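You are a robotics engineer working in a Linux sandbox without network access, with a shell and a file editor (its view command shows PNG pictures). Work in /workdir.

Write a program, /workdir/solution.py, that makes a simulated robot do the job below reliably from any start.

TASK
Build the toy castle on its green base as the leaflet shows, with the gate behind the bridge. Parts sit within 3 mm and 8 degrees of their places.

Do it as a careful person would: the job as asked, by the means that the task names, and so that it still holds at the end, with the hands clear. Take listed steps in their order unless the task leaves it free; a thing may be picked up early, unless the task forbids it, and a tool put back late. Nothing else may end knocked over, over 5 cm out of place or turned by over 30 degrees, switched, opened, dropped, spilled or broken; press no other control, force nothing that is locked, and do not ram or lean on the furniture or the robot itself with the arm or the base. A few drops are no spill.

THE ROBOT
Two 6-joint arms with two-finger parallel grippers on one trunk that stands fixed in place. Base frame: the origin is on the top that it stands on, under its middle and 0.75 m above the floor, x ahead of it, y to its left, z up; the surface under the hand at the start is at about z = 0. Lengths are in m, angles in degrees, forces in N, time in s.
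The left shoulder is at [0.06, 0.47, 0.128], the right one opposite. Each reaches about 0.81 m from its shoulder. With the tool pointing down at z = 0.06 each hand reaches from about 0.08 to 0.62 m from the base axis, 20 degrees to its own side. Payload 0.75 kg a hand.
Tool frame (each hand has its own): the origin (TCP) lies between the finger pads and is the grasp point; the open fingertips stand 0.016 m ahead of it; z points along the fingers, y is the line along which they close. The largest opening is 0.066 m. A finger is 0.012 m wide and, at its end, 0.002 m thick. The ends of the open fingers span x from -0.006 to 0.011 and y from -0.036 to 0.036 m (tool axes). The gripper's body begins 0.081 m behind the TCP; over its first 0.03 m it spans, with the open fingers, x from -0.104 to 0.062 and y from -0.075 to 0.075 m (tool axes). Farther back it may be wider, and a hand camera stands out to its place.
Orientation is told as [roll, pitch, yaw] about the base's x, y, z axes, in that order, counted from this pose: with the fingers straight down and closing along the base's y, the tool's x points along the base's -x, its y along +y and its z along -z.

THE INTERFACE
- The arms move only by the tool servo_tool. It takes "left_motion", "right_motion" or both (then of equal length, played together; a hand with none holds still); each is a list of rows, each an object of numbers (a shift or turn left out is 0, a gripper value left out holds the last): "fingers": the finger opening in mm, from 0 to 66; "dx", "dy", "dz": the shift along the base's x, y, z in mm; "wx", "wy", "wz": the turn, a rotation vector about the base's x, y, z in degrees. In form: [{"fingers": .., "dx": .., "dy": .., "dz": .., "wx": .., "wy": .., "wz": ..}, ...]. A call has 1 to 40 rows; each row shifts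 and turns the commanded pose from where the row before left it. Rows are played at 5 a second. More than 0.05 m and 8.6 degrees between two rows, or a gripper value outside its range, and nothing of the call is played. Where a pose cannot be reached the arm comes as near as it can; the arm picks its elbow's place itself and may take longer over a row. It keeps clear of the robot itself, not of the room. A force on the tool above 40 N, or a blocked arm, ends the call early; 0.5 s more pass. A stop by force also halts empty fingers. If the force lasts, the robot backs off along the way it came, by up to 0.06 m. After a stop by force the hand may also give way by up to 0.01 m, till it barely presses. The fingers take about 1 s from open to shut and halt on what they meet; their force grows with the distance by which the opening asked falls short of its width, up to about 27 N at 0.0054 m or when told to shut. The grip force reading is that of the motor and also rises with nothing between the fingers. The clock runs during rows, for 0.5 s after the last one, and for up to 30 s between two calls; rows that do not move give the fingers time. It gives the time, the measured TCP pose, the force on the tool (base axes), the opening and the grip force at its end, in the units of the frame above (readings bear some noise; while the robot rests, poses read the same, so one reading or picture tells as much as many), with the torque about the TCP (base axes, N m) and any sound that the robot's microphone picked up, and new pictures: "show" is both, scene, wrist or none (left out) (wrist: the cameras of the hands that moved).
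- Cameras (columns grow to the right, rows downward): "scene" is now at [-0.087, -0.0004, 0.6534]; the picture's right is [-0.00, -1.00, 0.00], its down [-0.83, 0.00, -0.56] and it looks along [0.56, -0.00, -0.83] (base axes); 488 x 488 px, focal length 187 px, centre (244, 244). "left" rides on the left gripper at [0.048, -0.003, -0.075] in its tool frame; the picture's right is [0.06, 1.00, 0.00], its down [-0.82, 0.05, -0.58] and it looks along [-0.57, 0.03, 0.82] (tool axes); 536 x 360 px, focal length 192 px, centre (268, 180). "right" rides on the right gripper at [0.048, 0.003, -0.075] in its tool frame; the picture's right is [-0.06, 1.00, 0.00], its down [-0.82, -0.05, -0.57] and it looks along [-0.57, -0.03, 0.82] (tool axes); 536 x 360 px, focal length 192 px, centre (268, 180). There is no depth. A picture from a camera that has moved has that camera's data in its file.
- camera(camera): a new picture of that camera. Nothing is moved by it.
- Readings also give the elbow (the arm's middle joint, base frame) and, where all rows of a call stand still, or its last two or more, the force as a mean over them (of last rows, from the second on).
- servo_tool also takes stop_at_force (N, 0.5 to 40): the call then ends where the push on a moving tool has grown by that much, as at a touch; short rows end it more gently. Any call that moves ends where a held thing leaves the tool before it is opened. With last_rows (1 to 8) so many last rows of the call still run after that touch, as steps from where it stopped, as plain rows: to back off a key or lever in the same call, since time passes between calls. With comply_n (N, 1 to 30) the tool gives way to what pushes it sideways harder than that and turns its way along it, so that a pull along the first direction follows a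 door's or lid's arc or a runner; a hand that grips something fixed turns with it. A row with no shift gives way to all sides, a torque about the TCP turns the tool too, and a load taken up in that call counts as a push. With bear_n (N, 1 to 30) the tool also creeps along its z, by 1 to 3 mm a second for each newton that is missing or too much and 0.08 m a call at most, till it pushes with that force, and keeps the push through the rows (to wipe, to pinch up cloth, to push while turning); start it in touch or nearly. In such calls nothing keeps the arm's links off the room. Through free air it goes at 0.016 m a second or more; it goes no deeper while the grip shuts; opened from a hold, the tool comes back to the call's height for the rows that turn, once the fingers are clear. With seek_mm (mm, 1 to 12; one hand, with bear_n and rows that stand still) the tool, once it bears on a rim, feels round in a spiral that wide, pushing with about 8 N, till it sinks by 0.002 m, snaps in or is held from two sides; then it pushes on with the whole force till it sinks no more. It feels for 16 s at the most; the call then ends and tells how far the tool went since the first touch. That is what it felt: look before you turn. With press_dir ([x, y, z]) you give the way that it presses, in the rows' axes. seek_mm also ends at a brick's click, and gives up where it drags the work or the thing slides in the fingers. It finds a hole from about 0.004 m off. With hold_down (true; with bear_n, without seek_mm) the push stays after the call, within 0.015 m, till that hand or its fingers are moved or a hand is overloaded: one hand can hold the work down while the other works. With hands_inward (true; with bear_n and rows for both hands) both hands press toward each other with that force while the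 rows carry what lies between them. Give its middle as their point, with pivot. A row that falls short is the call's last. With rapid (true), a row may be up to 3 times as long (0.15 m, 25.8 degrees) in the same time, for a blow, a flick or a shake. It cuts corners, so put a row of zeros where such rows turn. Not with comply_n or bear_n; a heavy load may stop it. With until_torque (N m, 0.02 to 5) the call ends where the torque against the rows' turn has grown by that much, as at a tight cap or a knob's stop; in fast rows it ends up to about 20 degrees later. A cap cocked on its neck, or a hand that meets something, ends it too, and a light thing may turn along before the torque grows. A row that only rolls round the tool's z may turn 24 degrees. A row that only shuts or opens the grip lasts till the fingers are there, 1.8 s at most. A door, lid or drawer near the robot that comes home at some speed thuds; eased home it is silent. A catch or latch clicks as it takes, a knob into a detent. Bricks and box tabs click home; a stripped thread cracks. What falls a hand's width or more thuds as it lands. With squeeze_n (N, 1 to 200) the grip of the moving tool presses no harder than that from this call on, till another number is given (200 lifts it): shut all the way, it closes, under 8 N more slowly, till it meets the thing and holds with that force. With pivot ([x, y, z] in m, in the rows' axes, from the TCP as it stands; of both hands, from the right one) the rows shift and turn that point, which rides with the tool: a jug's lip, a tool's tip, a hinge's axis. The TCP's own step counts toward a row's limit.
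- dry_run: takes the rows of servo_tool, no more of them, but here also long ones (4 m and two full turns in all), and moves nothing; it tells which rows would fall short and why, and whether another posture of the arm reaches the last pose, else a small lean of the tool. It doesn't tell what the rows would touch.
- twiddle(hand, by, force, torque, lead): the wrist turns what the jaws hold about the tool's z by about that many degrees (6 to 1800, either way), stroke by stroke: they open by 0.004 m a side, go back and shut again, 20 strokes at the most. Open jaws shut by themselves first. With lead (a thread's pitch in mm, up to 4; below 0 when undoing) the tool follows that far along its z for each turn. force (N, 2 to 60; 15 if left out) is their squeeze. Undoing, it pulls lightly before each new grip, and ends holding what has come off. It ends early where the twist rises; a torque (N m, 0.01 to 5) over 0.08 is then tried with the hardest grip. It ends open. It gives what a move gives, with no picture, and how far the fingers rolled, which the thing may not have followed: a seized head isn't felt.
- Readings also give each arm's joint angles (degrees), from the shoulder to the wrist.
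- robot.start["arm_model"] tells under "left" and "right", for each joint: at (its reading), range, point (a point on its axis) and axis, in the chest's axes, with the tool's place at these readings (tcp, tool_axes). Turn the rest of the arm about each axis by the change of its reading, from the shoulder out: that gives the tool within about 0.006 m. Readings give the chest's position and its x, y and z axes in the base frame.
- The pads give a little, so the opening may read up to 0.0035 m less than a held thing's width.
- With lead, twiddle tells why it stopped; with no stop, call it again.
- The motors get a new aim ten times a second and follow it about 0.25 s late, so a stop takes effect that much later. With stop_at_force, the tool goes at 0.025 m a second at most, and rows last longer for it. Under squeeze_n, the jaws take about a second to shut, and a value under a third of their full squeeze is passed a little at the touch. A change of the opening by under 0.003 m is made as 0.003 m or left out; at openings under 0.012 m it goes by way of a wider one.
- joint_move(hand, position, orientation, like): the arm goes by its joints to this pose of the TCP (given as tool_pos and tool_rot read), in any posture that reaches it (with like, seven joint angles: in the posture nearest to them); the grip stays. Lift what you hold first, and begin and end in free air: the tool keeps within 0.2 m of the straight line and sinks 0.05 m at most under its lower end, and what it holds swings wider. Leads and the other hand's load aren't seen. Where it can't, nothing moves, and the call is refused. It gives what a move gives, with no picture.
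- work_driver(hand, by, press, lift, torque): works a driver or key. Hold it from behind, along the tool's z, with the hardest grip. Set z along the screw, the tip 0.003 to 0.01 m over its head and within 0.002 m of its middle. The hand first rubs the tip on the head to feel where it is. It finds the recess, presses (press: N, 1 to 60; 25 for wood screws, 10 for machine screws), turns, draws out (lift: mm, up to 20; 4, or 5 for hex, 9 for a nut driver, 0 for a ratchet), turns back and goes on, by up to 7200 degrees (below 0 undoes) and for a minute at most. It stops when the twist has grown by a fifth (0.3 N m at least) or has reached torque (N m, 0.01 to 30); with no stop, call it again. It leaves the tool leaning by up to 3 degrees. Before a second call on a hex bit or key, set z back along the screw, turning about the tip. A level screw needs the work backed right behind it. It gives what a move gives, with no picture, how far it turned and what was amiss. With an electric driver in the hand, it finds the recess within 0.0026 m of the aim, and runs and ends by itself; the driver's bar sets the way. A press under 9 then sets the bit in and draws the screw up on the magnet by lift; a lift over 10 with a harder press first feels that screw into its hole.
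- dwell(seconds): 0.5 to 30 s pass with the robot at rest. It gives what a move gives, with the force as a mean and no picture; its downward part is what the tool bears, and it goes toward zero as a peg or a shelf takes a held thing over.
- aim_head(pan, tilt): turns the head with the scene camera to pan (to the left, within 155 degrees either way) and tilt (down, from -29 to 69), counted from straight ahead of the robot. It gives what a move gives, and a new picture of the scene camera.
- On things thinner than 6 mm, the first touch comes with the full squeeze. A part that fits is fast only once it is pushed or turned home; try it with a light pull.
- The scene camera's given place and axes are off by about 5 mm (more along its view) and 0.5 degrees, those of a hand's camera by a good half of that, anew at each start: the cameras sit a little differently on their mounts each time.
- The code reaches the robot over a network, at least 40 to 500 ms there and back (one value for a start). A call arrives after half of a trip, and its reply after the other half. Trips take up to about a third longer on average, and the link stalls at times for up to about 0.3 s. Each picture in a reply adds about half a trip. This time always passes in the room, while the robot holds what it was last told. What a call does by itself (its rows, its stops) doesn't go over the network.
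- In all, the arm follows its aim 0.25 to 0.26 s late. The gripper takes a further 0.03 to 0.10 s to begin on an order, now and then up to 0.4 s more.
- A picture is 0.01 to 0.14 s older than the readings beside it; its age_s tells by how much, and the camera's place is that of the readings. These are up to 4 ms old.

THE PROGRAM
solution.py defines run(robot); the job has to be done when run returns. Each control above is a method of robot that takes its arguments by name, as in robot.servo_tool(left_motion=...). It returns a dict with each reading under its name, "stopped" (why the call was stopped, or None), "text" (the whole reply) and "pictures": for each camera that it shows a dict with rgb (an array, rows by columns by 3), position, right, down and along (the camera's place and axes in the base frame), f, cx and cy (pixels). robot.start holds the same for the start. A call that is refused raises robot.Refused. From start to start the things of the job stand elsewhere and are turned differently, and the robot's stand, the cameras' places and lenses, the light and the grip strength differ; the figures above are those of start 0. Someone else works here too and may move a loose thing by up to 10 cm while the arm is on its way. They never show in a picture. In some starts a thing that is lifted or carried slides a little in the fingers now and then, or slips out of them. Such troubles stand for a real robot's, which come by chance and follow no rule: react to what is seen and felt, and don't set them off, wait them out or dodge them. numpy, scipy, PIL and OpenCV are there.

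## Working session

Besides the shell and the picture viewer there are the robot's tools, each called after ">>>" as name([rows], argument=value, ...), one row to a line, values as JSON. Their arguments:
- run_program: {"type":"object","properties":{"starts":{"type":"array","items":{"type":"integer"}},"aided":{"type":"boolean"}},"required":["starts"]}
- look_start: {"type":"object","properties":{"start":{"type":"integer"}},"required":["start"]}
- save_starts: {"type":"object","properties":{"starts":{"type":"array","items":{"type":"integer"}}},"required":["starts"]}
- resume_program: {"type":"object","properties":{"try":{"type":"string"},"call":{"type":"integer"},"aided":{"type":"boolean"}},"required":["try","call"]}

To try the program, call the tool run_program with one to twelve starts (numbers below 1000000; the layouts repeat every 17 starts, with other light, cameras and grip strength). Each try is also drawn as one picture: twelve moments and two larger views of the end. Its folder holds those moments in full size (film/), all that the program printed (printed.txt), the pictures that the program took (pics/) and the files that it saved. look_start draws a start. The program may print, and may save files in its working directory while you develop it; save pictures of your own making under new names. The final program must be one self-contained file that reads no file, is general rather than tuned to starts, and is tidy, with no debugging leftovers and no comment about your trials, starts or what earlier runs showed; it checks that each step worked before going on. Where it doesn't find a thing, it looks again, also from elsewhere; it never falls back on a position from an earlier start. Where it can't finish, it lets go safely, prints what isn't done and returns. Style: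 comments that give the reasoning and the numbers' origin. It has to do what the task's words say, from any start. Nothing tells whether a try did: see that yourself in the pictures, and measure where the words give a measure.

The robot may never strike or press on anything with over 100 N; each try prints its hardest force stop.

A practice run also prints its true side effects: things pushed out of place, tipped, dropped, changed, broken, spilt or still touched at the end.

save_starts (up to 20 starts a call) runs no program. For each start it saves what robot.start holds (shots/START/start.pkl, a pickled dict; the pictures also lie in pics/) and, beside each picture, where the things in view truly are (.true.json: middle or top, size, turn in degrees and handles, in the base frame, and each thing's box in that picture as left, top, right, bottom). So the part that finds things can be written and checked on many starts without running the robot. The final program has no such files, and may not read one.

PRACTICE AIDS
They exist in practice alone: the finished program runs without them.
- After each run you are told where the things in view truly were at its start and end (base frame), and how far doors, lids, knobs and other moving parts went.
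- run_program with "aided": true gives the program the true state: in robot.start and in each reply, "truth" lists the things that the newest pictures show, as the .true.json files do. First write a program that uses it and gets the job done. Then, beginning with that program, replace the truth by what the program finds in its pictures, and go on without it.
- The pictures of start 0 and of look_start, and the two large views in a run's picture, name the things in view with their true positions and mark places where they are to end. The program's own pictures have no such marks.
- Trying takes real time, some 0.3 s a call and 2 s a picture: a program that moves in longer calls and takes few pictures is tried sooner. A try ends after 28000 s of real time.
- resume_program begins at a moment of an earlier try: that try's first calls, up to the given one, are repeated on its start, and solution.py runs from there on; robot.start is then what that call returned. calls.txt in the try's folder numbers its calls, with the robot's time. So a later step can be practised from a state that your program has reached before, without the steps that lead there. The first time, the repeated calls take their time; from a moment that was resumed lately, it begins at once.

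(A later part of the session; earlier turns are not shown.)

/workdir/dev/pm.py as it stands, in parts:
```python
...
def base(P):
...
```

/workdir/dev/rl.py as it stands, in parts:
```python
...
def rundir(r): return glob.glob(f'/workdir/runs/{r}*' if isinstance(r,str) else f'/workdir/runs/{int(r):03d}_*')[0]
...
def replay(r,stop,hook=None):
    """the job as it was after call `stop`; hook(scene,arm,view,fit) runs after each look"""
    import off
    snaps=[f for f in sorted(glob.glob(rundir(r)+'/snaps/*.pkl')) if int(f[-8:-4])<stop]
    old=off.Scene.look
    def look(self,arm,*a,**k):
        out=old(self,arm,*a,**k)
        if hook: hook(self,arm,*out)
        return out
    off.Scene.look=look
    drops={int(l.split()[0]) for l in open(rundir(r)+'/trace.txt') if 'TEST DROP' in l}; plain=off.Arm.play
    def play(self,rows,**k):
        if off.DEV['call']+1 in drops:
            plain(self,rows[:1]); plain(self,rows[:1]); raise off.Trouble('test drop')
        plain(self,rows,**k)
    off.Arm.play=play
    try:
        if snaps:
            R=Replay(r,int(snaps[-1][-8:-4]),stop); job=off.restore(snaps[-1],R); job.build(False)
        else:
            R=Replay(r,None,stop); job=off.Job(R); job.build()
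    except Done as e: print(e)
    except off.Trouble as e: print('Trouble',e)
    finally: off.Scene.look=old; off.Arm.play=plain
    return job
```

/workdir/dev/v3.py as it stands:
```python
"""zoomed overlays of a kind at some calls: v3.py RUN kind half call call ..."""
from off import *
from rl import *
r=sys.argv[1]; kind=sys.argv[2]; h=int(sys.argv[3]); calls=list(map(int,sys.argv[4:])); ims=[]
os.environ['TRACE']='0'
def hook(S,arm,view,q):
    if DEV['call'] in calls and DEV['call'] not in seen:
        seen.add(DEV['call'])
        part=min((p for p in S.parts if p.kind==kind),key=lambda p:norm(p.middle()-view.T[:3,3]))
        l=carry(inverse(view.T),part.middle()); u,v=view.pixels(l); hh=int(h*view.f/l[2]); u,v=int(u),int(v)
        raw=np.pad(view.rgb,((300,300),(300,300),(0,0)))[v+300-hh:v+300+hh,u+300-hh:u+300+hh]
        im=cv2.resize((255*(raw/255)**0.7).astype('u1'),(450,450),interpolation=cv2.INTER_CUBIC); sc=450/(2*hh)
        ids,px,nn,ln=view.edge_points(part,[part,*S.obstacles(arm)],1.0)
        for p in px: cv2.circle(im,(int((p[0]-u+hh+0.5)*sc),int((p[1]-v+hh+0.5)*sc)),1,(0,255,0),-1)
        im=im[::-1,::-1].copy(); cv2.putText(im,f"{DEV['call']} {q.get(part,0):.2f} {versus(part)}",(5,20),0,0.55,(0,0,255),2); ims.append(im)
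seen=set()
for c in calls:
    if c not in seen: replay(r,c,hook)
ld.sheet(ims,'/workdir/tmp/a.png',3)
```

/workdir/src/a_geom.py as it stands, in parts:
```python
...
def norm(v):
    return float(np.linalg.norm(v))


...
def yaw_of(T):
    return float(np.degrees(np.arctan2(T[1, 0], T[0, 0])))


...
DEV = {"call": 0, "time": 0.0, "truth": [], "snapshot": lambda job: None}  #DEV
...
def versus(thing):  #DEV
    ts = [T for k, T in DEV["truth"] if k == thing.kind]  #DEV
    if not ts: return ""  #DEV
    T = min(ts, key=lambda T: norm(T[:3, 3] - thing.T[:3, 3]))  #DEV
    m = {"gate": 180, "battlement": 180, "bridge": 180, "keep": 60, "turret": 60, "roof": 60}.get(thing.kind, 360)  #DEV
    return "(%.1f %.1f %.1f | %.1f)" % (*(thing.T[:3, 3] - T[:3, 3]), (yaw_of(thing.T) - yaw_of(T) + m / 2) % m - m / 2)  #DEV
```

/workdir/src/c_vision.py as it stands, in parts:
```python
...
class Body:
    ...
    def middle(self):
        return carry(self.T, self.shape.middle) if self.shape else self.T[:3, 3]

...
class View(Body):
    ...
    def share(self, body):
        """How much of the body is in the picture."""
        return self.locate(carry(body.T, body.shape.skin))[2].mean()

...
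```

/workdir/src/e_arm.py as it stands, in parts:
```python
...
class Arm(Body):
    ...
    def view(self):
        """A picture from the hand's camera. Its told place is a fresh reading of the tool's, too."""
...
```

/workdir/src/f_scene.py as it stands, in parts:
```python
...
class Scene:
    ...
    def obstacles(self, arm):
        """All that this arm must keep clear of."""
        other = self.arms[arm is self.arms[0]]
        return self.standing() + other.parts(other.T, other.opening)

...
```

```bash
cd /workdir && cat src/g_plan.py src/z_dev.py
```

```text
from f_scene import *  #DEV


# ---------------------------------------------------------------------------------------------
# Planning: which hand takes which part how, and by which way it goes.
# ---------------------------------------------------------------------------------------------

Move = collections.namedtuple("Move", "cost arm part grip goal")

X, Y, _ = np.eye(3)
FLATS = [polar(1, angle) for angle in (30, 90, 150)]
ASKEW = [turn(angle, 0, 0) @ Y for angle in (-16, 16)]
ROUGH = 5  # the cost of a hold that is not exact enough to build with

# Where the fingertips bear, the directions in which they may close, the width there and a cost.
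# They bear near the middle of the weight and low enough for a cap to fit between the fingers.
# Rough holds only serve to set a part down elsewhere, when it is hemmed in or has fallen over.
# The flag is taken 20 degrees askew, so that the camera sees its pennant beside the pole. A roof is
# as wide as its slope makes it at that height, and its narrow upper faces give the worst hold.
WALL_HOLDS = [((0, 0, 43), ASKEW, 11.8, ROUGH), *(((x, 0, 30), [Y], 11.8, ROUGH) for x in (-30, 30)),
              *(((x, 0, 29), [UP], 58, ROUGH) for x in (-30.4, 30.4))]
HOLDS = {
    "tower": [((0, 0, 40), [Y], 52.1, 0), ((0, 0, 64.5), FLATS, 44.75, ROUGH),
              *((turn(0, 0, a) @ [3.4, rib, 36], [polar(1, a)], 58.85, ROUGH) for a in (-30, 30) for rib in (-8, 8))],
    "gate": [((0, 0, 41), [Y], 11.8, 0), *WALL_HOLDS],
    "battlement": [((0, 0, 36), [Y], 11.8, 0), *WALL_HOLDS, *(((x, 0, 29), [UP], 58, ROUGH) for x in (-10.15, 10.15))],
    "keep": [((0, 0, 84), FLATS, 34.2, 0)],
    "bridge": [((0, 0, 9.5), [Y], 43.6, 0), *(((0, y, 10), [X], 56, ROUGH) for y in (-19, 19))],
    "turret": [((0, 0, 16), FLATS, 52.2, 0)],
    "flag": [((0, 0, 11), [polar(1, a) for a in (70, 110)], 14.5, 0),
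             ((0, 0, 11), [polar(1, a) for a in (-50, -30, -10, 10, 30, 50, 90)], 14.5, ROUGH)],
    "roof": [((0, 0, 30), FLATS, 53, 0), ((0, 0, 42), FLATS, 45, 0), ((0, 0, 54), FLATS, 37, 3)],
}
WIDER = 16.0                 # the fingers open by this much more than the part is wide
STEEPEST = 0.45              # the fingers point down at least so much: they lean by 63 degrees at most
MARGIN = 16.0                # clearance on the way, where the arm trails its command by some mm
NEIGHBOURHOOD = 180.0        # a part this near to another may be in the way of the hand that takes that
JOINT_STEPS = np.array([3.5, 3.0, 4.0, 7.0, 6.0, 7.5])  # degrees a row: about 0.17 m/s at full stretch


class Grip:
    """T is the tool's pose in the part's frame; `back` takes the fingertips well clear of the part."""

    def __init__(self, shape, T, width, cost=0):
        self.T, self.width, self.cost = T, width, cost
        self.opening = min(width + WIDER, WIDEST)
        self.back = max(55, TIP[2] + 20 - carry(inverse(T), shape.corners)[:, 2].min())


def grip_of(arm):
    """The grip in which this hand has its part by now."""
    return Grip(arm.held.shape, inverse(arm.held.T) @ arm.T, arm.opening)


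@functools.cache
def grips(kind):
    """Each hold, with the hand turned about the closing direction and either way round. With the
    fingers 4 mm less deep, it also serves for a part that lies low on the table, unless that is round."""
    part, shorts, found = Body(np.eye(4), SHAPES[kind]), [0] if kind == "flag" else [0, 4], []
    for point, directions, width, cost in HOLDS[kind]:
        for closing, flip, pitch, short in itertools.product(directions, (1, -1), np.arange(-180, 180, 7.5), shorts):
            across = unit(np.cross(flip * closing, -UP if abs(closing[2]) < 0.5 else Y))
            R = np.c_[across, flip * closing, np.cross(across, flip * closing)] @ turn(0, pitch, 0)
            T = pose(point - R @ (TIP + short * UP), R)
            squash = 4 if directions is ASKEW else 1  # a wall that is taken askew gives way
            if part.gap(Body(T, GRIPPER)) > 6 and min(map(part.gap, fingers_at(T, width))) > -squash:
                found.append(Grip(part.shape, T, width, max(cost, ROUGH) + 1 if short else cost))
    return found


def backed(T, distance):
    return T @ pose((0, 0, -distance))


def clearance(bodies, obstacles):
    return min(min([body.lowest(), *map(body.gap, obstacles)]) for body in bodies)


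@functools.cache
def leeway(kind):
    """By how much a part may be left tilted: 20 degrees short of where it would tip over."""
    return min(tipping(kind, np.eye(4)).min() - 20, 25)


def eased(kind, T, grip):
    """A squat part may be left a little tilted, where the hand would else lean by over 45 degrees.
    It rocks back from that, and is far from tipping over."""
    along = (T @ grip.T)[:3, 2]
    tilt = min(180 - lean_of(T @ grip.T) - 45, leeway(kind))
    if tilt <= 0 or lean_of(T) > 1:
        return T
    foot = carry(T, SHAPES[kind].corners[SHAPES[kind].corners[:, 2] == 0])
    return nudge(np.r_[0, 0, 0, tilt * unit(np.cross(UP, along))], foot[(foot @ along).argmax()]) @ T


@functools.cache
def ladder(kind):
    """The ways of resting, ranked by how many moves it takes to stand the part up from there: one
    grip must suit both ends of a move. With each rung come the grips that can leave a part so."""
    def suited(T):
        tools = {grip: eased(kind, T, grip) @ grip.T for grip in grips(kind)}
        return {grip for grip, tool in tools.items() if tool[2, 2] < -STEEPEST
                and min(Body(tool, GRIPPER).lowest() - 4, clearance(fingers_at(tool, grip.opening), ())) > 3}

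    rungs, others = [([np.eye(4)], suited(np.eye(4)))], [(T, suited(T)) for T in rests(kind)[1:]]
    while near := [(T, suit) for T, suit in others if suit & rungs[-1][1] and tipping(kind, T).min() > 6.5]:
        others = [(T, suit) for T, suit in others if not suit & rungs[-1][1]]
        rungs.append(([T for T, _ in near], set().union(*(suit for _, suit in near))))
    return rungs


class Stand:
    """A pose at which a part is taken or left, and what each arm and grip costs there. The hand
    comes and goes backward along its fingers, and upward by `rise` with the part."""

    def __init__(self, scene, part, T, rise=30.0, without=(), easy=False):
        self.part, self.T, self.rise, self.easy = part, T, rise, easy
        self.obstacles = [body for body in scene.standing() if body is not part and body not in without]
        self.strain, self.crowding = functools.cache(self.strain), functools.cache(self.crowding)

    def pose(self, grip):
        return eased(self.part.kind, self.T, grip) if self.easy else self.T

    def strain(self, arm, grip):
        tool = self.pose(grip) @ grip.T
        if tool[2, 2] > -STEEPEST:
            return np.inf
        # Leaning away from its camera, the hand sees the part's side and what is under it.
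        pitch, roll = np.degrees(np.arcsin(-tool[2, :2]))
        cost = ((pitch - (8 if self.part.kind in ("gate", "battlement") else 20)) / 25) ** 2 + abs(roll) / 30
        cost += (lean_of(self.pose(grip)) - lean_of(self.T)) / 2.5
        for T in (tool, shifted(tool, self.rise * UP), backed(tool, grip.back)):
            q = arm.joints_for(T)
            if arm.spare(q) < 3:
                return np.inf
            cost += 2 * np.exp(-arm.spare(q) / 10) + (q[3] / 120) ** 2
        return cost

    def crowding(self, arm, grip):
        tool = self.pose(grip) @ grip.T
        least = arm.own_gap(tool, grip.opening)
        for T in (tool, *(backed(tool, share * grip.back) for share in (0.5, 1)),
                  *(shifted(tool, share * self.rise * UP) for share in (0.5, 1))):
            bodies = arm.parts(T, grip.opening)
            # Only the fingertips may come as near as 3 mm to the table.
            least = min(least, clearance(bodies, self.obstacles), bodies[0].lowest() - 4)
            if least < 3:
                return np.inf
        return 4 * max(0, 1 - least / 14) ** 2


class Planner:
    def __init__(self, scene):
        self.scene = scene
        self.tried = collections.Counter()  # a grip that has failed on a part costs more next time

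    def move(self, start, ends=(None,), among=None):
        """The best way from one stand to any of some others in one go, by a fine grip or by one of
        those given. With no ends, it is the best way to take the part. Clearances take long to
        check, so that is left out for moves that cannot be the best any more."""
        part, options = start.part, []
        for arm, grip in itertools.product(self.scene.arms, grips(part.kind)):
            if (grip.cost < ROUGH if among is None else grip in among) and start.strain(arm, grip) < np.inf:
                cost = grip.cost + 2 * self.tried[part, arm, grip] + start.strain(arm, grip)
                options += [(cost + (end.strain(arm, grip) if end else 0), arm, grip, end) for end in ends]
        best = Move(np.inf, None, part, None, None)
        for cost, arm, grip, end in sorted(options, key=lambda option: option[0]):
            for stand in filter(None, (start, end)):
                cost += stand.crowding(arm, grip) if cost < best.cost else 0
            if cost < best.cost:
                best = Move(cost, arm, part, grip, end and end.pose(grip))
        return best

    def free_stands(self, part, postures, shun=None):
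        """Poses on the table with room for the part and a hand, spot by spot, the nearest first."""
        others = [body for body in self.scene.standing() if body is not part]
        spots = grid(np.arange(110, 471, 20), span(440, 20), [0])
        if shun:
            spots = spots[np.linalg.norm(spots - shun.middle(), axis=1) > NEIGHBOURHOOD]
        room = np.full(len(spots), 70.0)
        for body, height in itertools.product(others, (5, 45)):
            room = np.minimum(room, body.shape.distance(carry(inverse(body.T), spots + height * UP)))
        merits = np.where(room > 40, 4 * room - np.linalg.norm(spots - part.middle(), axis=1), -np.inf)
        for spot in spots[peaks(spots, merits, 50, 60)]:
            poses = [pose(spot, yaw=yaw) @ posture for posture in postures
                     for yaw in range(0, REPEAT[part.kind] if lean_of(posture) < 1 else 360, 20)]
            poses = [T for T in poses if min(map(Body(T, part.shape).gap, others)) > 20]
            yield [Stand(self.scene, part, T, easy=True) for T in poses]

    def detour(self, start, ends=(), shun=None):
        """Where no one move will do: set the part down so that one will, or as near to upright as can be."""
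        part, onward = start.part, functools.partial(self.move, ends=ends) if ends else None
        best = Move(np.inf, None, part, None, None)
        for postures, suited in ladder(part.kind):
            least, finds = self.move(start, among=suited).cost, 0
            for stands in self.free_stands(part, postures, shun) if least < np.inf else ():
                options = [(self.move(start, [stand], suited), stand) for stand in stands]
                for move, stand in sorted(options, key=lambda option: option[0].cost):
                    if move.cost < best.cost and onward:
                        move = move._replace(cost=move.cost + onward(stand).cost)
                    best = min(best, move, key=lambda move: move.cost)
                finds += best.cost < np.inf
                if best.cost < least + 2 + 2 * finds:  # the longer the search, the less choosy
                    break
            if best.cost < np.inf or is_standing(part):
                break
            onward = functools.partial(self.move, among=suited)
        return best

    def make_room(self, start, built):
        """For a part that its neighbours hem in: a move that takes the worst of them away. If it has
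        fallen into the castle, that is taken down again as far as it must be, the last part first."""
        scene, part, every = self.scene, start.part, set(grips(start.part.kind))
        hardship = self.move(start, among=every).cost

        def gain(others):
            return min(hardship, 30) - min(self.move(Stand(scene, part, part.T, without=others), among=every).cost, 30)

        distances = {other: norm(other.middle() - part.middle()) for other in scene.parts if not other.parent}
        near = [other for other, distance in distances.items() if 0 < distance < NEIGHBOURHOOD]
        if hardship > ROUGH + 3 and gain(near) > 3:
            culprits = sorted(near, key=lambda other: distances[other] / 100 - gain([other]))
        else:
            culprits = built[-1:] if hardship == np.inf and gain(near + built) > 3 else []
        moves = (self.detour(Stand(scene, other, other.T), shun=part) for other in culprits)
        return next((move for move in moves if move.cost < np.inf), None)

    def resting_place(self, arm):
        """A pose on the table at which this hand can leave what it holds, upright if it can be."""
        grip = grip_of(arm)
        for postures, _ in ladder(arm.held.kind):
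            postures = [T for T in postures if (eased(arm.held.kind, T, grip) @ grip.T)[2, 2] < -STEEPEST]
            for stands in self.free_stands(arm.held, postures):
                for stand in sorted(stands, key=lambda stand: stand.strain(arm, grip)):
                    if stand.strain(arm, grip) < 15 and stand.crowding(arm, grip) < 2.5:
                        return stand.pose(grip)
        return None


def raised(arm, T, height):
    """Joint angles for this pose lifted to a height, and drawn toward the shoulder as far as the
    reach demands. A wrist that cannot keep the hand's direction stays as it is."""
    wrist, inward = arm.joints_for(T)[3:], unit((arm.shoulder - T[:3, 3]) * [1, 1, 0])
    options = [arm.joints_for(shifted(T, max(0, height - T[2, 3]) * UP + pull * inward)) for pull in range(0, 150, 15)]
    options += [np.r_[q[:3], wrist] for q in options]
    return next((q for q in options if arm.spare(q) > 3 and np.abs(q[3:] - wrist).max() < 90), arm.joints_for(T))


def gaps_at(arm, T, obstacles):
    """Clearances of the arm and its load, with the tool at T: to the table and to each obstacle."""
    bodies = arm.parts(T, arm.opening)
    if arm.held:
        bodies.append(Body(T @ inverse(arm.T) @ arm.held.T, arm.held.shape))
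    return np.array([min(body.lowest() for body in bodies), *(min(map(other.gap, bodies)) for other in obstacles)])


def in_the_open(arm, T, obstacles):
    """The lowest pose straight over this one that is well clear of everything, or else the clearest."""
    best = (-np.inf, T)
    for option in (shifted(T, rise * UP) for rise in range(0, 161, 10)):
        if arm.spare(arm.joints_for(option)) < 2 or best[0] >= MARGIN:
            break
        gap = gaps_at(arm, option, obstacles).min()
        best = (gap, option) if gap > best[0] + 1 else best
    return best[1]


def route(arm, goal, obstacles):
    """A way to the goal by straight lines in the joints, as low as it can be, so that what slips
    does not fall far. Near its ends, where the hand is close to things on purpose, it only has to
    draw away from them."""
    def ways():
        yield []
        middle = arm.truly((arm.q + arm.joints_for(goal)) / 2)
        across = unit(np.cross(goal[:3, 3] - arm.T[:3, 3], UP))
        for rise, swerve in sorted(grid(range(0, 300, 15), span(180, 60)), key=lambda pair: pair[0] + abs(pair[1]) / 3):
            corners = [arm.T, shifted(middle, swerve * across), goal] if swerve else [arm.T, goal]
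            yield [raised(arm, T, min(arm.T[2, 3], goal[2, 3]) + rise) for T in corners]
        for _ in range(200):
            yield [raised(arm, T, chance.uniform(100, 400)) + chance.normal(0, 3 * JOINT_STEPS)
                   for T in (arm.T, middle, goal)]

    def is_clear(q):
        T = arm.truly(q)
        needs = [end_gaps + 0.15 * norm(T[:2, 3] - end[:2, 3]) - 3 for end, end_gaps in ends]
        return (gaps_at(arm, T, obstacles) >= np.minimum(MARGIN, np.minimum(*needs))).all()

    ends, chance = [(T, gaps_at(arm, T, obstacles)) for T in (arm.T, goal)], np.random.default_rng(0)
    for corners in ways():
        if min(map(arm.spare, corners), default=1) > 0:
            qs = [arm.q, *corners, arm.joints_for(goal)]
            path = np.vstack([np.linspace(a, b, int(np.abs((b - a) / JOINT_STEPS).max()) + 2)[1:]
                              for a, b in zip(qs, qs[1:])])
            if all(map(is_clear, chance.permutation(path))):
                return list(map(arm.truly, path))
    raise Trouble(f"the {arm.side} arm finds no clear way")
from h_job import *  #DEV
import io, traceback

KIND = {'castle base': 'base', 'grey tower': 'tower', 'cream turret': 'turret', 'white keep': 'keep', 'red flag': 'flag', 'beige gate': 'gate', 'grey battlement': 'battlement', 'brown bridge': 'bridge', 'brown roof': 'roof'}


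def truth_pose(t):
    k = KIND[t['name']]; c = np.array(t['centre']) * 1000; y = t['yaw']
    off = {'tower': (3.5, 1.5, 0), 'flag': (9.5, 0, 0)}.get(k, (0, 0, 0)); p = c - turn(0, 0, y) @ off; p[2] = t['foot_top_z'][0] * 1000
    return k, pose(p, yaw=y + {'base': 90, 'tower': 30, 'turret': 90, 'keep': 90, 'bridge': 90}.get(k, 0))


class Logged:
    def __init__(self, robot):
        self.robot, self.start, self.Refused, self.log, self.first = robot, robot.start, robot.Refused, [], 0
        self.log.append(("start", {}, robot.start))

    def __getattr__(self, name):
        def call(**kw):
            try:
                reply = getattr(self.robot, name)(**kw)
            except self.Refused as e:
                self.log.append((name, kw, str(e))); DEV["call"] += 1
                raise
            slim = dict(reply)
            slim["pictures"] = {c: {k: v for k, v in p.items() if k != "rgb"} for c, p in (reply.get("pictures") or {}).items()}
            self.log.append((name, kw, slim)); DEV["call"] += 1
            DEV["time"] = reply.get("time_s", DEV["time"])
            if "truth" in reply and name == "camera":
                DEV["truth"] = [truth_pose(t) for t in reply["truth"] if t["name"] in KIND]
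            return reply
        return call

    def save(self):
        pickle.dump(self.log, open("log.pkl", "wb"))


def shared(robot):
    table = {"robot": robot, "Refused": robot.Refused, "GRIPPER": GRIPPER, "PEDESTAL": PEDESTAL, "POST": CAMERA_POST}
    table.update(SHAPES)
    table.update({f"grip {kind} {k}": grip for kind in HOLDS for k, grip in enumerate(grips(kind))})
    table.update({"class " + k: v for k, v in globals().items() if isinstance(v, type) and v.__module__ in (Job.__module__, Arm.__module__, Scene.__module__, Planner.__module__, Body.__module__)})
    return table


def snapshot(job):
    if os.environ.get("TRACE") is not None: return
    names = {id(v): k for k, v in shared(job.scene.robot).items()}
    class P(pickle.Pickler):
        def persistent_id(self, o): return names.get(id(o))
    os.makedirs("snaps", exist_ok=True)
    P(open(f"snaps/{DEV['call']:04d}.pkl", "wb")).dump(job)
    job.scene.robot.save()


def restore(path, robot):
    table = shared(robot)
    class U(pickle.Unpickler):
        def persistent_load(self, k): return table[k]
    DEV["call"] = int(os.path.basename(path)[:4])
    job = U(open(path, "rb")).load()
    job.__dict__.setdefault("roof_slips", 0)
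    for place in job.places:
        if place.part: place.part.home = place.T[:3, 3]
    return job


DROP = eval(open("/workdir/drop.txt").read()) if os.path.exists("/workdir/drop.txt") and os.environ.get("TRACE") is None else None
if DROP:
    plain_play, drop_rng, dropped, plain_fill = Arm.play, np.random.default_rng(), collections.Counter(), Job.fill

    def fill(self, place):
        DEV["place"], DEV["job"] = self.places.index(place), self
        plain_fill(self, place)

    def play(self, rows, **options):
        if self.held and "fingers" not in rows[0] and DEV.get("place") in DROP["places"] and dropped[DEV["place"]] < 1:
            T, base = self.T, DEV["job"].scene.base
            for k, row in enumerate(rows[:-3]):
                T = nudge(np.array([row[a] for a in ("dx", "dy", "dz", "wx", "wy", "wz")]), T[:3, 3]) @ T
                r = norm(T[:2, 3] - base.T[:2, 3])
                if DROP["r"][0] < r < DROP["r"][1] and T[2, 3] - self.T[2, 3] + self.held.lowest() > DROP["z"] and drop_rng.random() < DROP["p"]:
                    dropped[DEV["place"]] += 1
                    plain_play(self, rows[:k] + [{**rows[k], "fingers": min(66, self.opening + 20)}] + rows[k + 1:k + 3] + [{"dx": 0.0}] * 2)
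                    trace("TEST DROP", self.held.kind, self.held.T[:3, 3], "r", round(r))
                    plain_play(self, [{"fingers": 0}])
                    raise Trouble("test drop")
        plain_play(self, rows, **options)

    Arm.play, Job.fill, PATIENCE = play, fill, DROP.get('patience', 5)

DEV["snapshot"] = snapshot
if os.path.exists("/workdir/resume.txt"): PATIENCE = 5
plain_run = run


def run(robot):
    robot = Logged(robot)
    try:
        if robot.start.get("time_s", 0) > 1 and os.path.exists("/workdir/resume.txt"):
            words = open("/workdir/resume.txt").read().split()
            restore(words[0], robot).build(len(words) > 1)
        else:
            plain_run(robot)
    except Exception:
        traceback.print_exc(); trace(traceback.format_exc())
    finally:
        robot.save()
        trace("END cpu", time.process_time())
```

```bash
cd /workdir/dev && cat off.py | head -40; timeout 550 python v3.py 036_start115 flag 45 121 376 426 429 437 452 530 546 550 2>&1 | tail -5
```

```text
"""offline helpers"""
import sys,os,glob,json,pickle,time
sys.path[:0]=['/workdir/src','/workdir']
os.environ.setdefault('TRACE','1')
import importlib
for m in sorted(glob.glob('/workdir/src/*.py')): last=importlib.import_module(os.path.basename(m)[:-3])
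globals().update({k:v for k,v in vars(last).items() if not k.startswith('__')})
import ld

def truth_pose(t):
    k=KIND[t['name']]; c=np.array(t['centre'])*1000; y=t['yaw']
    off={'tower':(3.5,1.5,0),'flag':(9.5,0,0)}.get(k,(0,0,0)); p=c-turn(0,0,y)@off; p[2]=t['foot_top_z'][0]*1000
    return k,pose(p,yaw=y+{'base':90,'tower':30,'turret':90,'keep':90,'bridge':90}.get(k,0))
def start_truth(s):
    tr={}
    for f in glob.glob(f'/workdir/shots/{s%17}/pics/*.true.json'):
        t=json.load(open(f)); t=t if isinstance(t,list) else t['things']
        for x in t: tr[(x['name'],tuple(x['centre'][:2]))]=x
    return list(tr.values())
def truth_things(tr): return [Thing(*truth_pose(t)) for t in tr if t['name'] in KIND]
def start_of(s): return pickle.load(open(f'/workdir/shots/{s}/start.pkl','rb'))
def overlay(view,bodies,sc=2,flip=True,blockers=None):
    im=view.rgb.copy(); im[view.hidden]=im[view.hidden]*0.7+[0,0,50]
    im=cv2.resize((255*(im.clip(0,255)/255)**0.7).astype('u1'),None,fx=sc,fy=sc,interpolation=cv2.INTER_CUBIC)
    for b in bodies:
        for p in view.edge_points(b,blockers or bodies,3.0)[1]:
            x,y=((p+0.5)*sc-0.5).round().astype(int); im[y:y+1+(sc>2),x:x+1+(sc>2)]=(0,255,255) if b.parent is None or not isinstance(b.parent,Arm) else (255,255,0)
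    return im[::-1,::-1] if flip else im
def wrapd(a,m): return (a+m/2)%m-m/2
end
end
end
end
end
```

View /workdir/tmp/a.png

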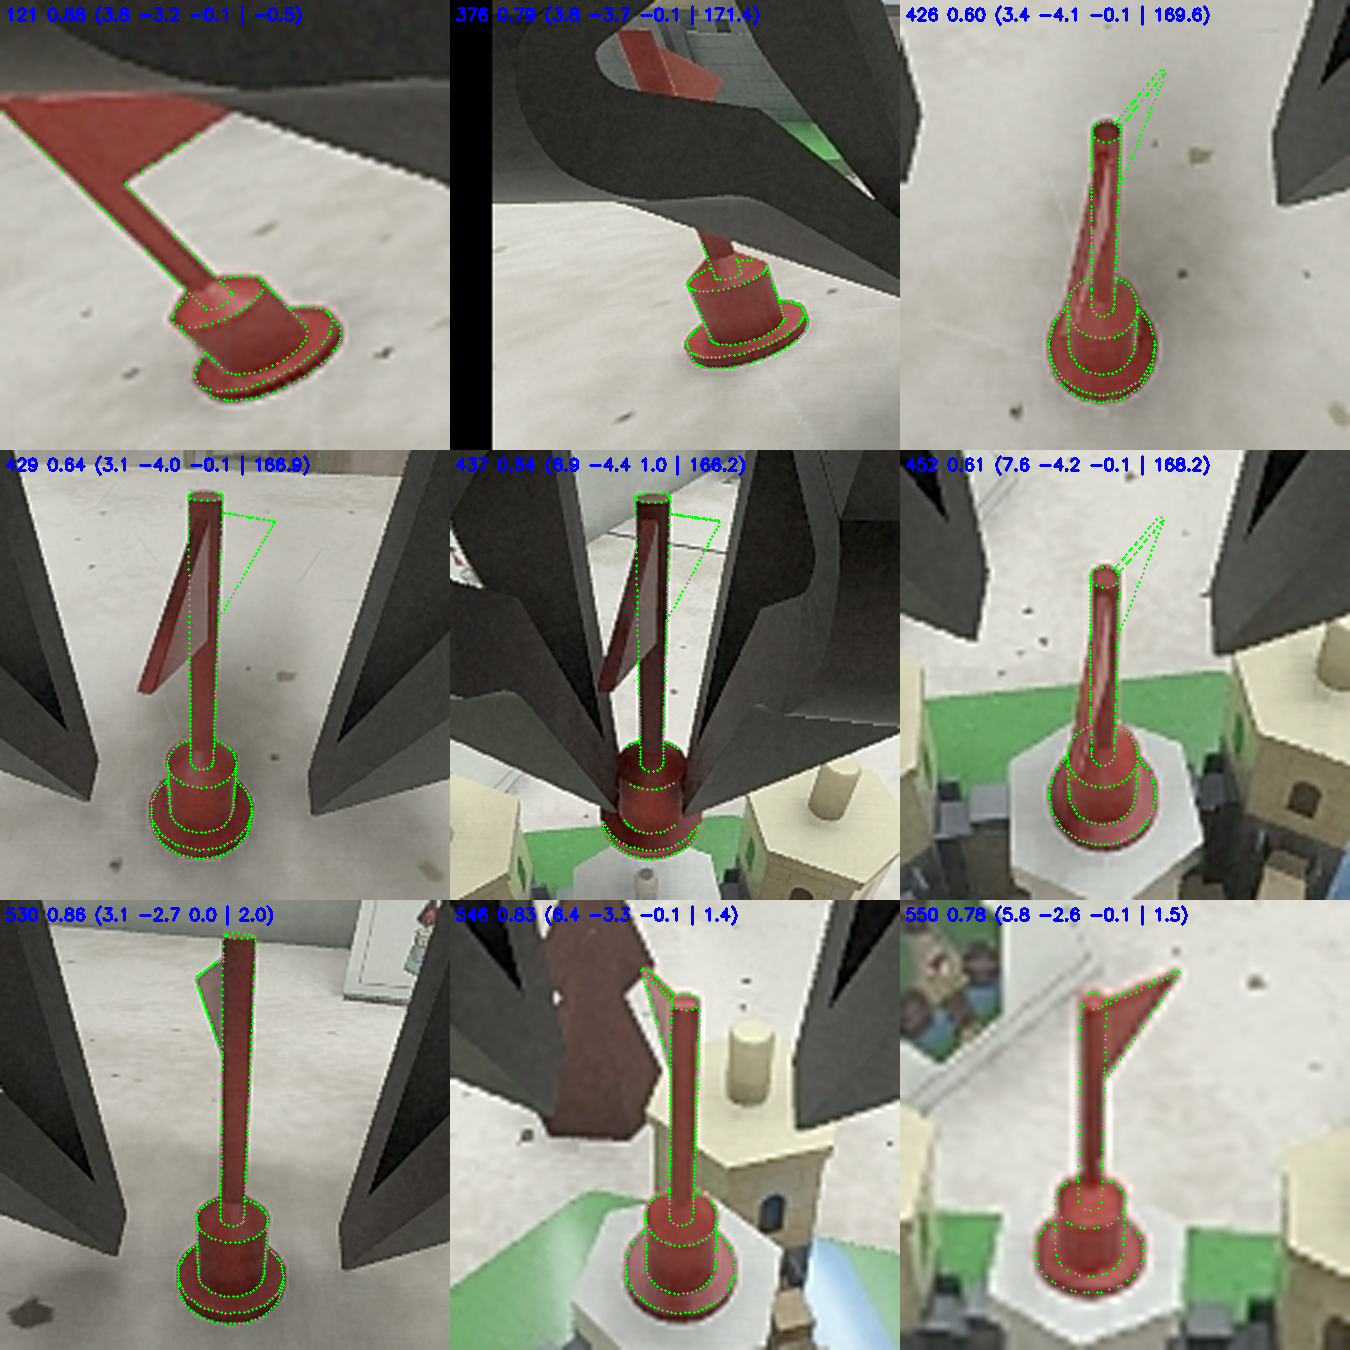

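```bash
cd /workdir/dev && cat > y6.py <<'E'
"""flag votes over a run: y6.py RUN lo hi"""
from off import *
import off
from rl import *
r=sys.argv[1]; os.environ['TRACE']='0'
import d_search,f_scene
plain=d_search.face
def face(thing,views,others,doubt,*a):
    v0=thing.votes.copy(); T0=thing.T
    plain(thing,views,others,doubt,*a)
    if thing.kind=='flag':
        k=int(round(((yaw_of(thing.T)-yaw_of(T0))%360)/30))%12
        print(DEV['call'],'dist',round(norm(thing.middle()-views[0].T[:3,3])),'add',(np.roll(thing.votes,k)-v0).round().astype(int),'tot',thing.votes.round().astype(int),versus(thing))
f_scene.face=d_search.face=face
snaps=sorted(int(f[-8:-4]) for f in glob.glob(rundir(r)+'/snaps/*.pkl'))
lo,hi=map(int,sys.argv[2:4])
for a,b in zip(snaps,snaps[1:]):
    if b>lo and a<hi: replay(r,min(b,hi))
E
timeout 570 python y6.py 036_start115 100 440 2>&1 | grep -v '^end' | cut -c1-220
```

```text
121 dist 284 add [83 70 57 71 55 43 55 42 36 54 70 59] tot [136 105  78 106  79  58  76  44  47  78 102  89] (3.8 -3.2 -0.1 | -0.5)
124 dist 258 add [50 45 43 42 50 46 41 55 49 40 51 41] tot [187 151 121 148 128 104 117  99  96 118 153 130] (4.1 -3.2 -0.1 | -0.7)
172 dist 368 add [10  9 10 12  5 11 14 -4 -1 -7 -4 18] tot [196 160 131 160 134 115 131  95  95 111 149 148] (3.9 -3.6 -0.1 | 0.2)
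188 dist 380 add [32 42 39 40 44 41 53 44 33 37 42 36] tot [228 202 169 199 178 156 184 138 129 149 191 184] (4.1 -4.0 -0.1 | -2.8)
192 dist 367 add [45 50 67 49 58 70 68 50 51 36 44 54] tot [273 252 237 248 236 226 252 188 179 185 235 238] (4.2 -3.8 -0.1 | -3.4)
197 dist 363 add [53 48 64 50 52 45 63 46 56 53 44 51] tot [326 299 300 297 288 271 316 234 235 238 279 290] (4.2 -4.2 -0.1 | -5.2)
200 dist 380 add [50 54 51 50 37 58 62 50 38 44 40 53] tot [378 285 273 282 319 343 376 354 352 347 325 329] (4.4 -3.5 -0.1 | 173.7)
202 dist 380 add [63 51 35 19 43 40 43 51 52 39 44 47] tot [441 336 308 301 362 383 419 405 404 386 369 375] (4.5 -3.4 -0.1 | 174.9)
207 dist 389 add [ 2  3  2 -9 -5  2  2  3  2  2  3  2] tot [443 339 310 292 358 384 421 408 406 388 372 377] (4.6 -3.4 -0.1 | 175.3)
325 dist 360 add [46 45 55 42 45 49 59 53 33 30 32 51] tot [489 385 364 334 402 433 480 461 438 418 404 428] (3.3 -4.9 -0.1 | 173.2)
328 dist 338 add [13 14 12 18 14 12 14 15 12 17 15 12] tot [502 399 377 352 416 446 494 476 451 435 418 441] (3.5 -4.5 -0.1 | 174.3)
331 dist 335 add [-1 -1 -1 -1 -1 -1 -1 -1 -1 -1 -1 -1] tot [501 397 375 351 415 444 493 475 449 433 417 440] (3.5 -4.5 -0.1 | 174.3)
334 dist 359 add [29 29 22 28 25 27 24 21 23 30 27 22] tot [529 426 398 379 440 471 517 495 472 463 444 461] (3.4 -4.7 -0.1 | 175.0)
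372 dist 175 add [50 53 59 58 62 61 57 64 56 51 39 55] tot [579 480 457 437 502 532 574 559 528 514 483 516] (4.1 -4.3 -0.1 | 172.6)
376 dist 126 add [82 84 81 79 96 80 82 96 88 80 96 80] tot [661 563 538 516 597 612 656 656 616 594 578 596] (3.8 -3.7 -0.1 | 171.4)
393 dist 435 add [42 40 38 38 33 39 33 42 27 17  9 27] tot [703 603 576 554 631 651 689 698 643 611 587 623] (3.3 -4.0 -0.1 | 168.8)
426 dist 161 add [23 37 21 17 18 13 28 21 20 16 20 32] tot [726 640 597 570 649 664 718 719 663 627 608 655] (3.4 -4.1 -0.1 | 169.6)
429 dist 94 add [ 77 100  52  81  77  70  56  76  30  49  67  74] tot [803 740 649 651 725 734 773 795 693 677 675 729] (3.1 -4.0 -0.1 | 166.9)
```

```bash
cd /workdir/dev && cp -r ../src ../old/src_ctx11 && cat > y7.py <<'E'
"""collect all looks that show the flag: y7.py RUN..."""
from off import *
import off
from rl import *
os.environ['TRACE']='0'
for r in sys.argv[1:]:
    out={}
    def hook(S,arm,view,q):
        for p in S.parts:
            if p.kind=='flag' and view.share(p)>0 and norm(p.middle()-view.T[:3,3])<480:
                tr=[T for k,T in DEV['truth'] if k=='flag']
                others=[b for b in S.obstacles(arm) if b is not p]+([arm.held] if arm.held and arm.held is not p else [])
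                out[DEV['call']]=dict(r=r,call=DEV['call'],V=view.T.copy(),f=view.f,centre=view.centre,hidden=np.packbits(view.hidden),T=p.T.copy(),truth=tr[0] if tr else None,
                    state='held' if p is arm.held else 'built' if p.parent else 'loose',others=[(getattr(b,'kind',None),b.T.copy()) for b in others if getattr(b,'kind',None)],q=q.get(p),base=(S.base.T.copy(),[T for k,T in DEV['truth'] if k=='base']))
    snaps=sorted(int(f[-8:-4]) for f in glob.glob(rundir(r)+'/snaps/*.pkl'))
    for b in snaps: replay(r,b,hook)
    pickle.dump(list(out.values()),open(f'/workdir/tmp/flag_{r}.pkl','wb')); print(r,len(out),flush=True)
E
(OMP_NUM_THREADS=1 OPENBLAS_NUM_THREADS=1 python y7.py 036_start115 036_start106 036_start107 036_start108 036_start109 2>&1 | grep -v '^end' > ../tmp/y7a.txt &
OMP_NUM_THREADS=1 OPENBLAS_NUM_THREADS=1 python y7.py 036_start110 036_start111 036_start112 036_start114 2>&1 | grep -v '^end' > ../tmp/y7b.txt; wait); cat ../tmp/y7?.txt
```

```text
Trouble: the flag has not stayed in its place.
Trouble: stopped in row 6 (right hand): the held thing left the tool; the commanded pose is now the measured one.
036_start115 62
036_start106 38
036_start107 34
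036_start108 35
036_start109 35
Trouble: the tower is not where the fingers are to shut.
036_start110 39
036_start111 36
036_start112 41
036_start114 37
```

```bash
cd /workdir && cat src/e_arm.py | sed -n 1,258p
```

```text
from d_search import *  #DEV


# ---------------------------------------------------------------------------------------------
# An arm: its kinematics, what its readings get wrong, and how it trails its command.
# ---------------------------------------------------------------------------------------------

class Trouble(Exception):
    """A step has not worked. The job goes on from what is then seen."""


# The links are those of robot.start["arm_model"]: waist, shoulder, elbow and a three-axis wrist.
# The ranges stop short of the joints' own, of the straight elbow and of the straight wrist.
AXES = np.eye(3)[[2, 1, 1, 2, 1, 2]]
LENGTHS = (0.0, 305.94, 300.0, 0.0, 0.0, 200.0)
RANGES = np.array([(-135, 135), (-88, 79), (14, 161), (-170, 170), (12, 123), (-171, 171)])
DOWN = np.diag([-1.0, 1.0, -1.0])
WIDEST = 66.0

# The true hand differs from the read one by four sets of six numbers, which are learnt from the
# pictures: the arm's mounting, its joints' zeros, the tool's seat, and a rest that changes from
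# posture to posture. These are their sizes, as found by fitting them to many views of the base.
FLAWS = np.array([8, 8, 3, 0.5, 0.5, 1, 0.1, 0.5, 0.5, 3, 2, 3,
                  0.6, 0.6, 0.8, 0.3, 0.3, 0.1, 0.6, 0.6, 0.6, 0.1, 0.1, 0.1])

# Without load, a joint follows once its command leads by this many degrees (stepped to and fro).
PLAY = np.array([0.13, 0.3, 0.05, 0.13, 0.15, 0.1])


def camera_pose(picture):
    axes = Rotation.from_matrix(np.c_[picture["right"], picture["down"], picture["along"]])
    return pose(1000 * np.array(picture["position"]), axes.as_matrix())


def fingers_at(T, opening, shapes=FINGERS, parent=None):
    return [Body(T @ pose((0, side * opening / 2, 0)), shape, parent) for side, shape in shapes.items()]


class Arm(Body):
    """T is where the hand is believed to be truly; q are the joint angles as they are read."""

    def __init__(self, robot, side):
        super().__init__(np.eye(4), GRIPPER)
        self.robot, self.side, self.sign = robot, side, 1 if side == "left" else -1
        self.shoulder = np.array([60.0, 470.0 * self.sign, 128.0])
        self.flaws, self.doubt = np.zeros(24), np.diag(FLAWS ** 2)
        self.held = None
        self.command = self.reading(robot.start)
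        self.q, self.drag = self.solve(self.command), np.zeros((2, 6))
        self.note(robot.start)
        self.told_mount = inverse(self.command) @ camera_pose(robot.start["pictures"][side])
        self.mount = self.find_mount(robot.start["pictures"][side])

    def links(self, q):
        """Poses at the ends of the six links; the last is the tool's."""
        T, ends = pose(self.shoulder), []
        for angle, axis, length in zip(q, AXES, LENGTHS):
            R = turn(angle * axis)
            T = T @ pose(length * R[:, 2], R)
            ends.append(T)
        return ends

    def solve(self, T):
        """Joint angles for a read pose, elbow up. Beyond the reach the elbow comes out straight."""
        x, y, z = T[:3, 3] - LENGTHS[5] * T[:3, 2] - self.shoulder
        upper, lower = LENGTHS[1:3]
        waist = np.arctan2(y, x)
        elbow = np.arccos(np.clip((x * x + y * y + z * z - upper ** 2 - lower ** 2) / (2 * upper * lower), -1, 1))
        shoulder = np.arctan2(np.hypot(x, y), z) - np.arctan2(lower * np.sin(elbow), upper + lower * np.cos(elbow))
        M = (turn(0, 0, np.degrees(waist)) @ turn(0, np.degrees(shoulder + elbow), 0)).T @ T[:3, :3]
        return np.degrees([waist, shoulder, elbow, np.arctan2(M[1, 2], M[0, 2]),
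                           np.arccos(np.clip(M[2, 2], -1, 1)), np.arctan2(M[2, 1], -M[2, 0])])

    def truly(self, q):
        mount, zeros, tool, rest = self.flaws.reshape(4, 6)
        T = nudge(mount, self.shoulder) @ self.links(q + zeros)[-1] @ as_pose(tool)
        return nudge(rest, T[:3, 3]) @ T

    def joints_for(self, T):
        mount, zeros, tool, rest = self.flaws.reshape(4, 6)
        T = nudge(-rest, T[:3, 3]) @ T
        return self.solve(inverse(nudge(mount, self.shoulder)) @ T @ inverse(as_pose(tool))) - zeros

    @staticmethod
    def spare(q):
        """Degrees by which the joints are within their ranges."""
        return min((q - RANGES[:, 0]).min(), (RANGES[:, 1] - q).min())

    def leverage(self):
        """How the hand's pose changes with each of the flaws."""
        def turns(axes, points):
            return np.vstack([np.radians(np.cross(axes, self.T[:3, 3] - points)).T, axes.T])

        starts = [pose(self.shoulder), *self.links(self.q + self.flaws[6:12])[:-1]]
        axes = np.array([T[:3, :3] @ axis for T, axis in zip(starts, AXES)])
        return np.hstack([np.eye(6, 3), turns(np.eye(3), self.shoulder), turns(axes, np.array(starts)[:, :3, 3]),
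                          block_diag(self.T[:3, :3], self.T[:3, :3]), np.eye(6)])

    def pose_doubt(self):
        J = self.leverage()
        return J @ self.doubt @ J.T

    def learn(self, doubt):
        """A picture has moved T, and leaves this doubt in it: a Kalman step for the flaws."""
        before = self.pose_doubt()
        gain = self.doubt @ self.leverage().T @ np.linalg.inv(before)
        self.flaws = self.flaws + gain @ offset(self.truly(self.q), self.T)
        self.flaws[18:] += offset(self.truly(self.q), self.T)
        self.doubt = self.doubt - gain @ (before - doubt) @ gain.T + np.diag((0.03 * FLAWS) ** 2)

    def reading(self, reply):
        turned = Rotation.from_euler("xyz", reply[f"{self.side}_tool_rot"], degrees=True)
        return pose(1000 * np.array(reply[f"{self.side}_tool_pos"]), turned.as_matrix() @ DOWN)

    def note(self, reply):
        self.opening = 1000 * reply[f"{self.side}_grip_width"]
        self.squeeze = reply[f"{self.side}_gripper_force"]  #DEV
        self.told_joints = reply[f"{self.side}_joint angles"]
        self.arrive(self.reading(reply))

    def arrive(self, read):
        """Take a new reading. The rest of the error is forgotten over some 40 degrees of travel."""
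        q = self.solve(read)
        kept = np.r_[np.ones(18), np.full(6, np.exp(-norm(q - self.q) / 40))]
        self.flaws = self.flaws * kept
        self.doubt = self.doubt * np.outer(kept, kept) + np.diag((1 - kept ** 2) * FLAWS ** 2)
        T = self.truly(q)
        if self.held:
            self.held.T = T @ inverse(self.T) @ self.held.T
        self.q, self.T = q, T

    def find_mount(self, picture):
        """The camera's true place on the hand, from where it sees the fingers. It starts from the
        drawing's place (the mean of the told ones), which is off by 2 to 3 mm along each axis."""
        along = unit(np.array([-0.5735, 0.0343 * self.sign, 0.8184]))
        down = unit(np.cross(along, [0.0597 * self.sign, 0.9982, 0]))
        view = View(picture, pose((47.5, -3 * self.sign, -75.6), np.c_[np.cross(down, along), down, along]))
        fingers = fingers_at(np.eye(4), self.opening, FINGER_EDGES)
        steps = grid(span(8, 1), span(8, 1), span(9, 1.5), [0], [0], [0])
        view.T = inverse(likely_steps(view, fingers, (), steps, np.zeros(3))[0]) @ view.T
        Fit([view], fingers, {view: (3, 3, 3, 0.25, 0.25, 0.25)})
        trace("mount", self.side, view.T[:3, 3])  #DEV
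        return view.T

    def view(self):
        """A picture from the hand's camera. Its told place is a fresh reading of the tool's, too."""
        picture = self.robot.camera(camera=self.side)["pictures"][self.side]
        self.arrive(camera_pose(picture) @ inverse(self.told_mount))
        view = View(picture, self.T @ self.mount, self)
        view.hidden |= view.cover(fingers_at(self.T, self.opening), 3)
        view.hidden[-8:] = True  # the gripper's body may show there
        return view

    def parts(self, T, opening):
        """Gripper, fingers and forearm, with the tool at this pose."""
        forearm = self.links(self.joints_for(T) + self.flaws[6:12])[2]
        return [Body(T, GRIPPER), *fingers_at(T, opening), Body(forearm, FOREARM)]

    def foot(self):
        return Body(nudge(self.flaws[:6], self.shoulder) @ pose(self.shoulder * [1, 1, 0]), PEDESTAL)

    def own_gap(self, T, opening):
        """The hand's clearance to its foot as the robot reckons it, which is by the readings."""
        read, foot = self.links(self.joints_for(T))[-1], Body(pose(self.shoulder * [1, 1, 0]), PEDESTAL)
        return min(map(foot.gap, [Body(read, GRIPPER), *fingers_at(read, opening)]))

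    def play(self, rows, **options):
        """Play rows. A stop or a row that falls short leaves the command somewhere else."""
        for first in range(0, len(rows), 40):
            reply = self.robot.servo_tool(**{f"{self.side}_motion": rows[first:first + 40]}, **options)
            self.note(reply)
            if reply["stopped"]:
                self.command = self.reading(reply)
                raise Trouble(reply["stopped"])
            if "out of reach" in reply["text"]:
                self.anchor()
                raise Trouble(f"the {self.side} arm has fallen short")

    def can_play(self, rows):
        return "short" not in self.robot.dry_run(**{f"{self.side}_motion": rows})["text"]

    def can_reach(self, poses):
        """Whether the robot, which keeps clear of itself, would let the hand go through these poses."""
        aims = [*np.linspace(self.q, self.joints_for(poses[0]), 12), *map(self.joints_for, poses)]
        return self.can_play(self.rows_to(aims, split=False)[0])

    def rows_to(self, aims, split=True):
        """Rows that lead the command through these joint angles, split to keep within a row's limits."""
        rows, command = [], self.command
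        for aim in aims:
            step = offset(command, self.links(aim)[-1])
            count = int(max(norm(step[:3]) / 45, norm(step[3:]) / 8)) * split + 1
            rows += [dict(zip(("dx", "dy", "dz", "wx", "wy", "wz"), (step / count).tolist()))] * count
            command = self.links(aim)[-1]
        return rows, command

    def leads(self, q):
        """What a joint's command must be ahead of it to turn it back, to rest it and to turn it on.
        Shoulder and elbow sag under the links' weight, and their friction grows with that load
        (fitted to readings); `drag` is what this robot has been found to need beyond that."""
        upper, lower = np.sin(np.radians([q[1], q[1] + q[2]]))
        sag = -np.array([0, 0.93 * upper + 0.55 * lower, 0.72 * lower, 0, 0, 0])
        back, on = sag + np.outer([-1, 1], PLAY + 0.5 * np.abs(sag)) + self.drag
        return np.array([back, (back + on) / 2, on])

    def follow(self, path, free=True):
        """Move through these true poses, one to a row. Each joint's command leads it on its way and
        is centred at the end, so that the arm does not creep on. In free air, half of what a joint
        then lacks is added to its lead; the rest may be the aims' scatter of about 0.1 degrees."""
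        aims, mark, ways = [], self.q, np.zeros(6, int)
        for q in map(self.joints_for, path):
            if self.spare(q) < min(0, self.spare(self.q)) - 1.5:
                raise Trouble(f"the {self.side} arm cannot reach that far")
            moved = np.abs(q - mark) > 0.03
            ways, mark = np.where(moved, np.sign(q - mark).astype(int), ways), np.where(moved, q, mark)
            aims.append(q + self.leads(q)[ways + 1, range(6)])
        rows, command = self.rows_to([*aims, aims[-1], aims[-1], q + self.leads(q)[1]])
        if len(path) > 4 and not self.can_play(rows[:40]):
            raise Trouble(f"the {self.side} arm would meet the robot")
        self.command = command
        self.play(rows)
        if np.abs(q - self.q).max() > 8:
            raise Trouble(f"the {self.side} arm is not where it was sent")
        if free:
            self.drag = np.clip(self.drag + (0.3 + 0.2 * np.outer([-1, 1], ways)) * (q - self.q), -1.5, 1.5)

    def glide(self, goal, step=20.0, free=True):
        """Straight to the goal, at `step` mm a row."""
        way = offset(self.T, goal)
        count = int(max(norm(way[:3]), 4 * norm(way[3:])) / step) + 1
        self.follow([between(self.T, goal, (k + 1) / count) for k in range(count)], free)

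    def miss(self, goal, point=TIP):
        """How far a point that rides on the tool is from where it should be. Height matters less."""
        error = (carry(goal, point) - carry(self.T, point)) * [1, 1, 0.5]
        return np.hypot(norm(error), 0.7 * norm(offset(self.T, goal)[3:]))

    def settle(self, goal, tolerance, point=TIP):
        for _ in range(6):
            if self.miss(goal, point) < tolerance:
                break
            self.glide(goal, 10)
            trace("   settle", offset(self.T, goal), "drag", *self.drag, level=2)  #DEV

    def anchor(self):
        """Rows are steps from a command that is not told. A move by joints sets it outright. A nearly
        straight elbow could flip over on its way, so that is bent to 20 degrees, with the hand kept level."""
        bend = max(0, 20 - self.q[2]) * np.array([0, -0.6, 1, 0, -0.4, 0])
        command = self.links(self.q + bend + self.leads(self.q)[1])[-1]
        like = self.told_joints + np.insert(bend, 2, 0)
        angles = Rotation.from_matrix(command[:3, :3] @ DOWN).as_euler("xyz", degrees=True)
        with contextlib.suppress(self.robot.Refused):  # the leads then have more to learn
            self.note(self.robot.joint_move(hand=self.side, position=(command[:3, 3] / 1000).tolist(),
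                                            orientation=angles.tolist(), like=like.tolist()))
            self.command = command

    def set_fingers(self, opening, **options):
        self.play([{"fingers": float(min(opening, WIDEST))}, {"dx": 0.0}, {"dx": 0.0}], **options)
```

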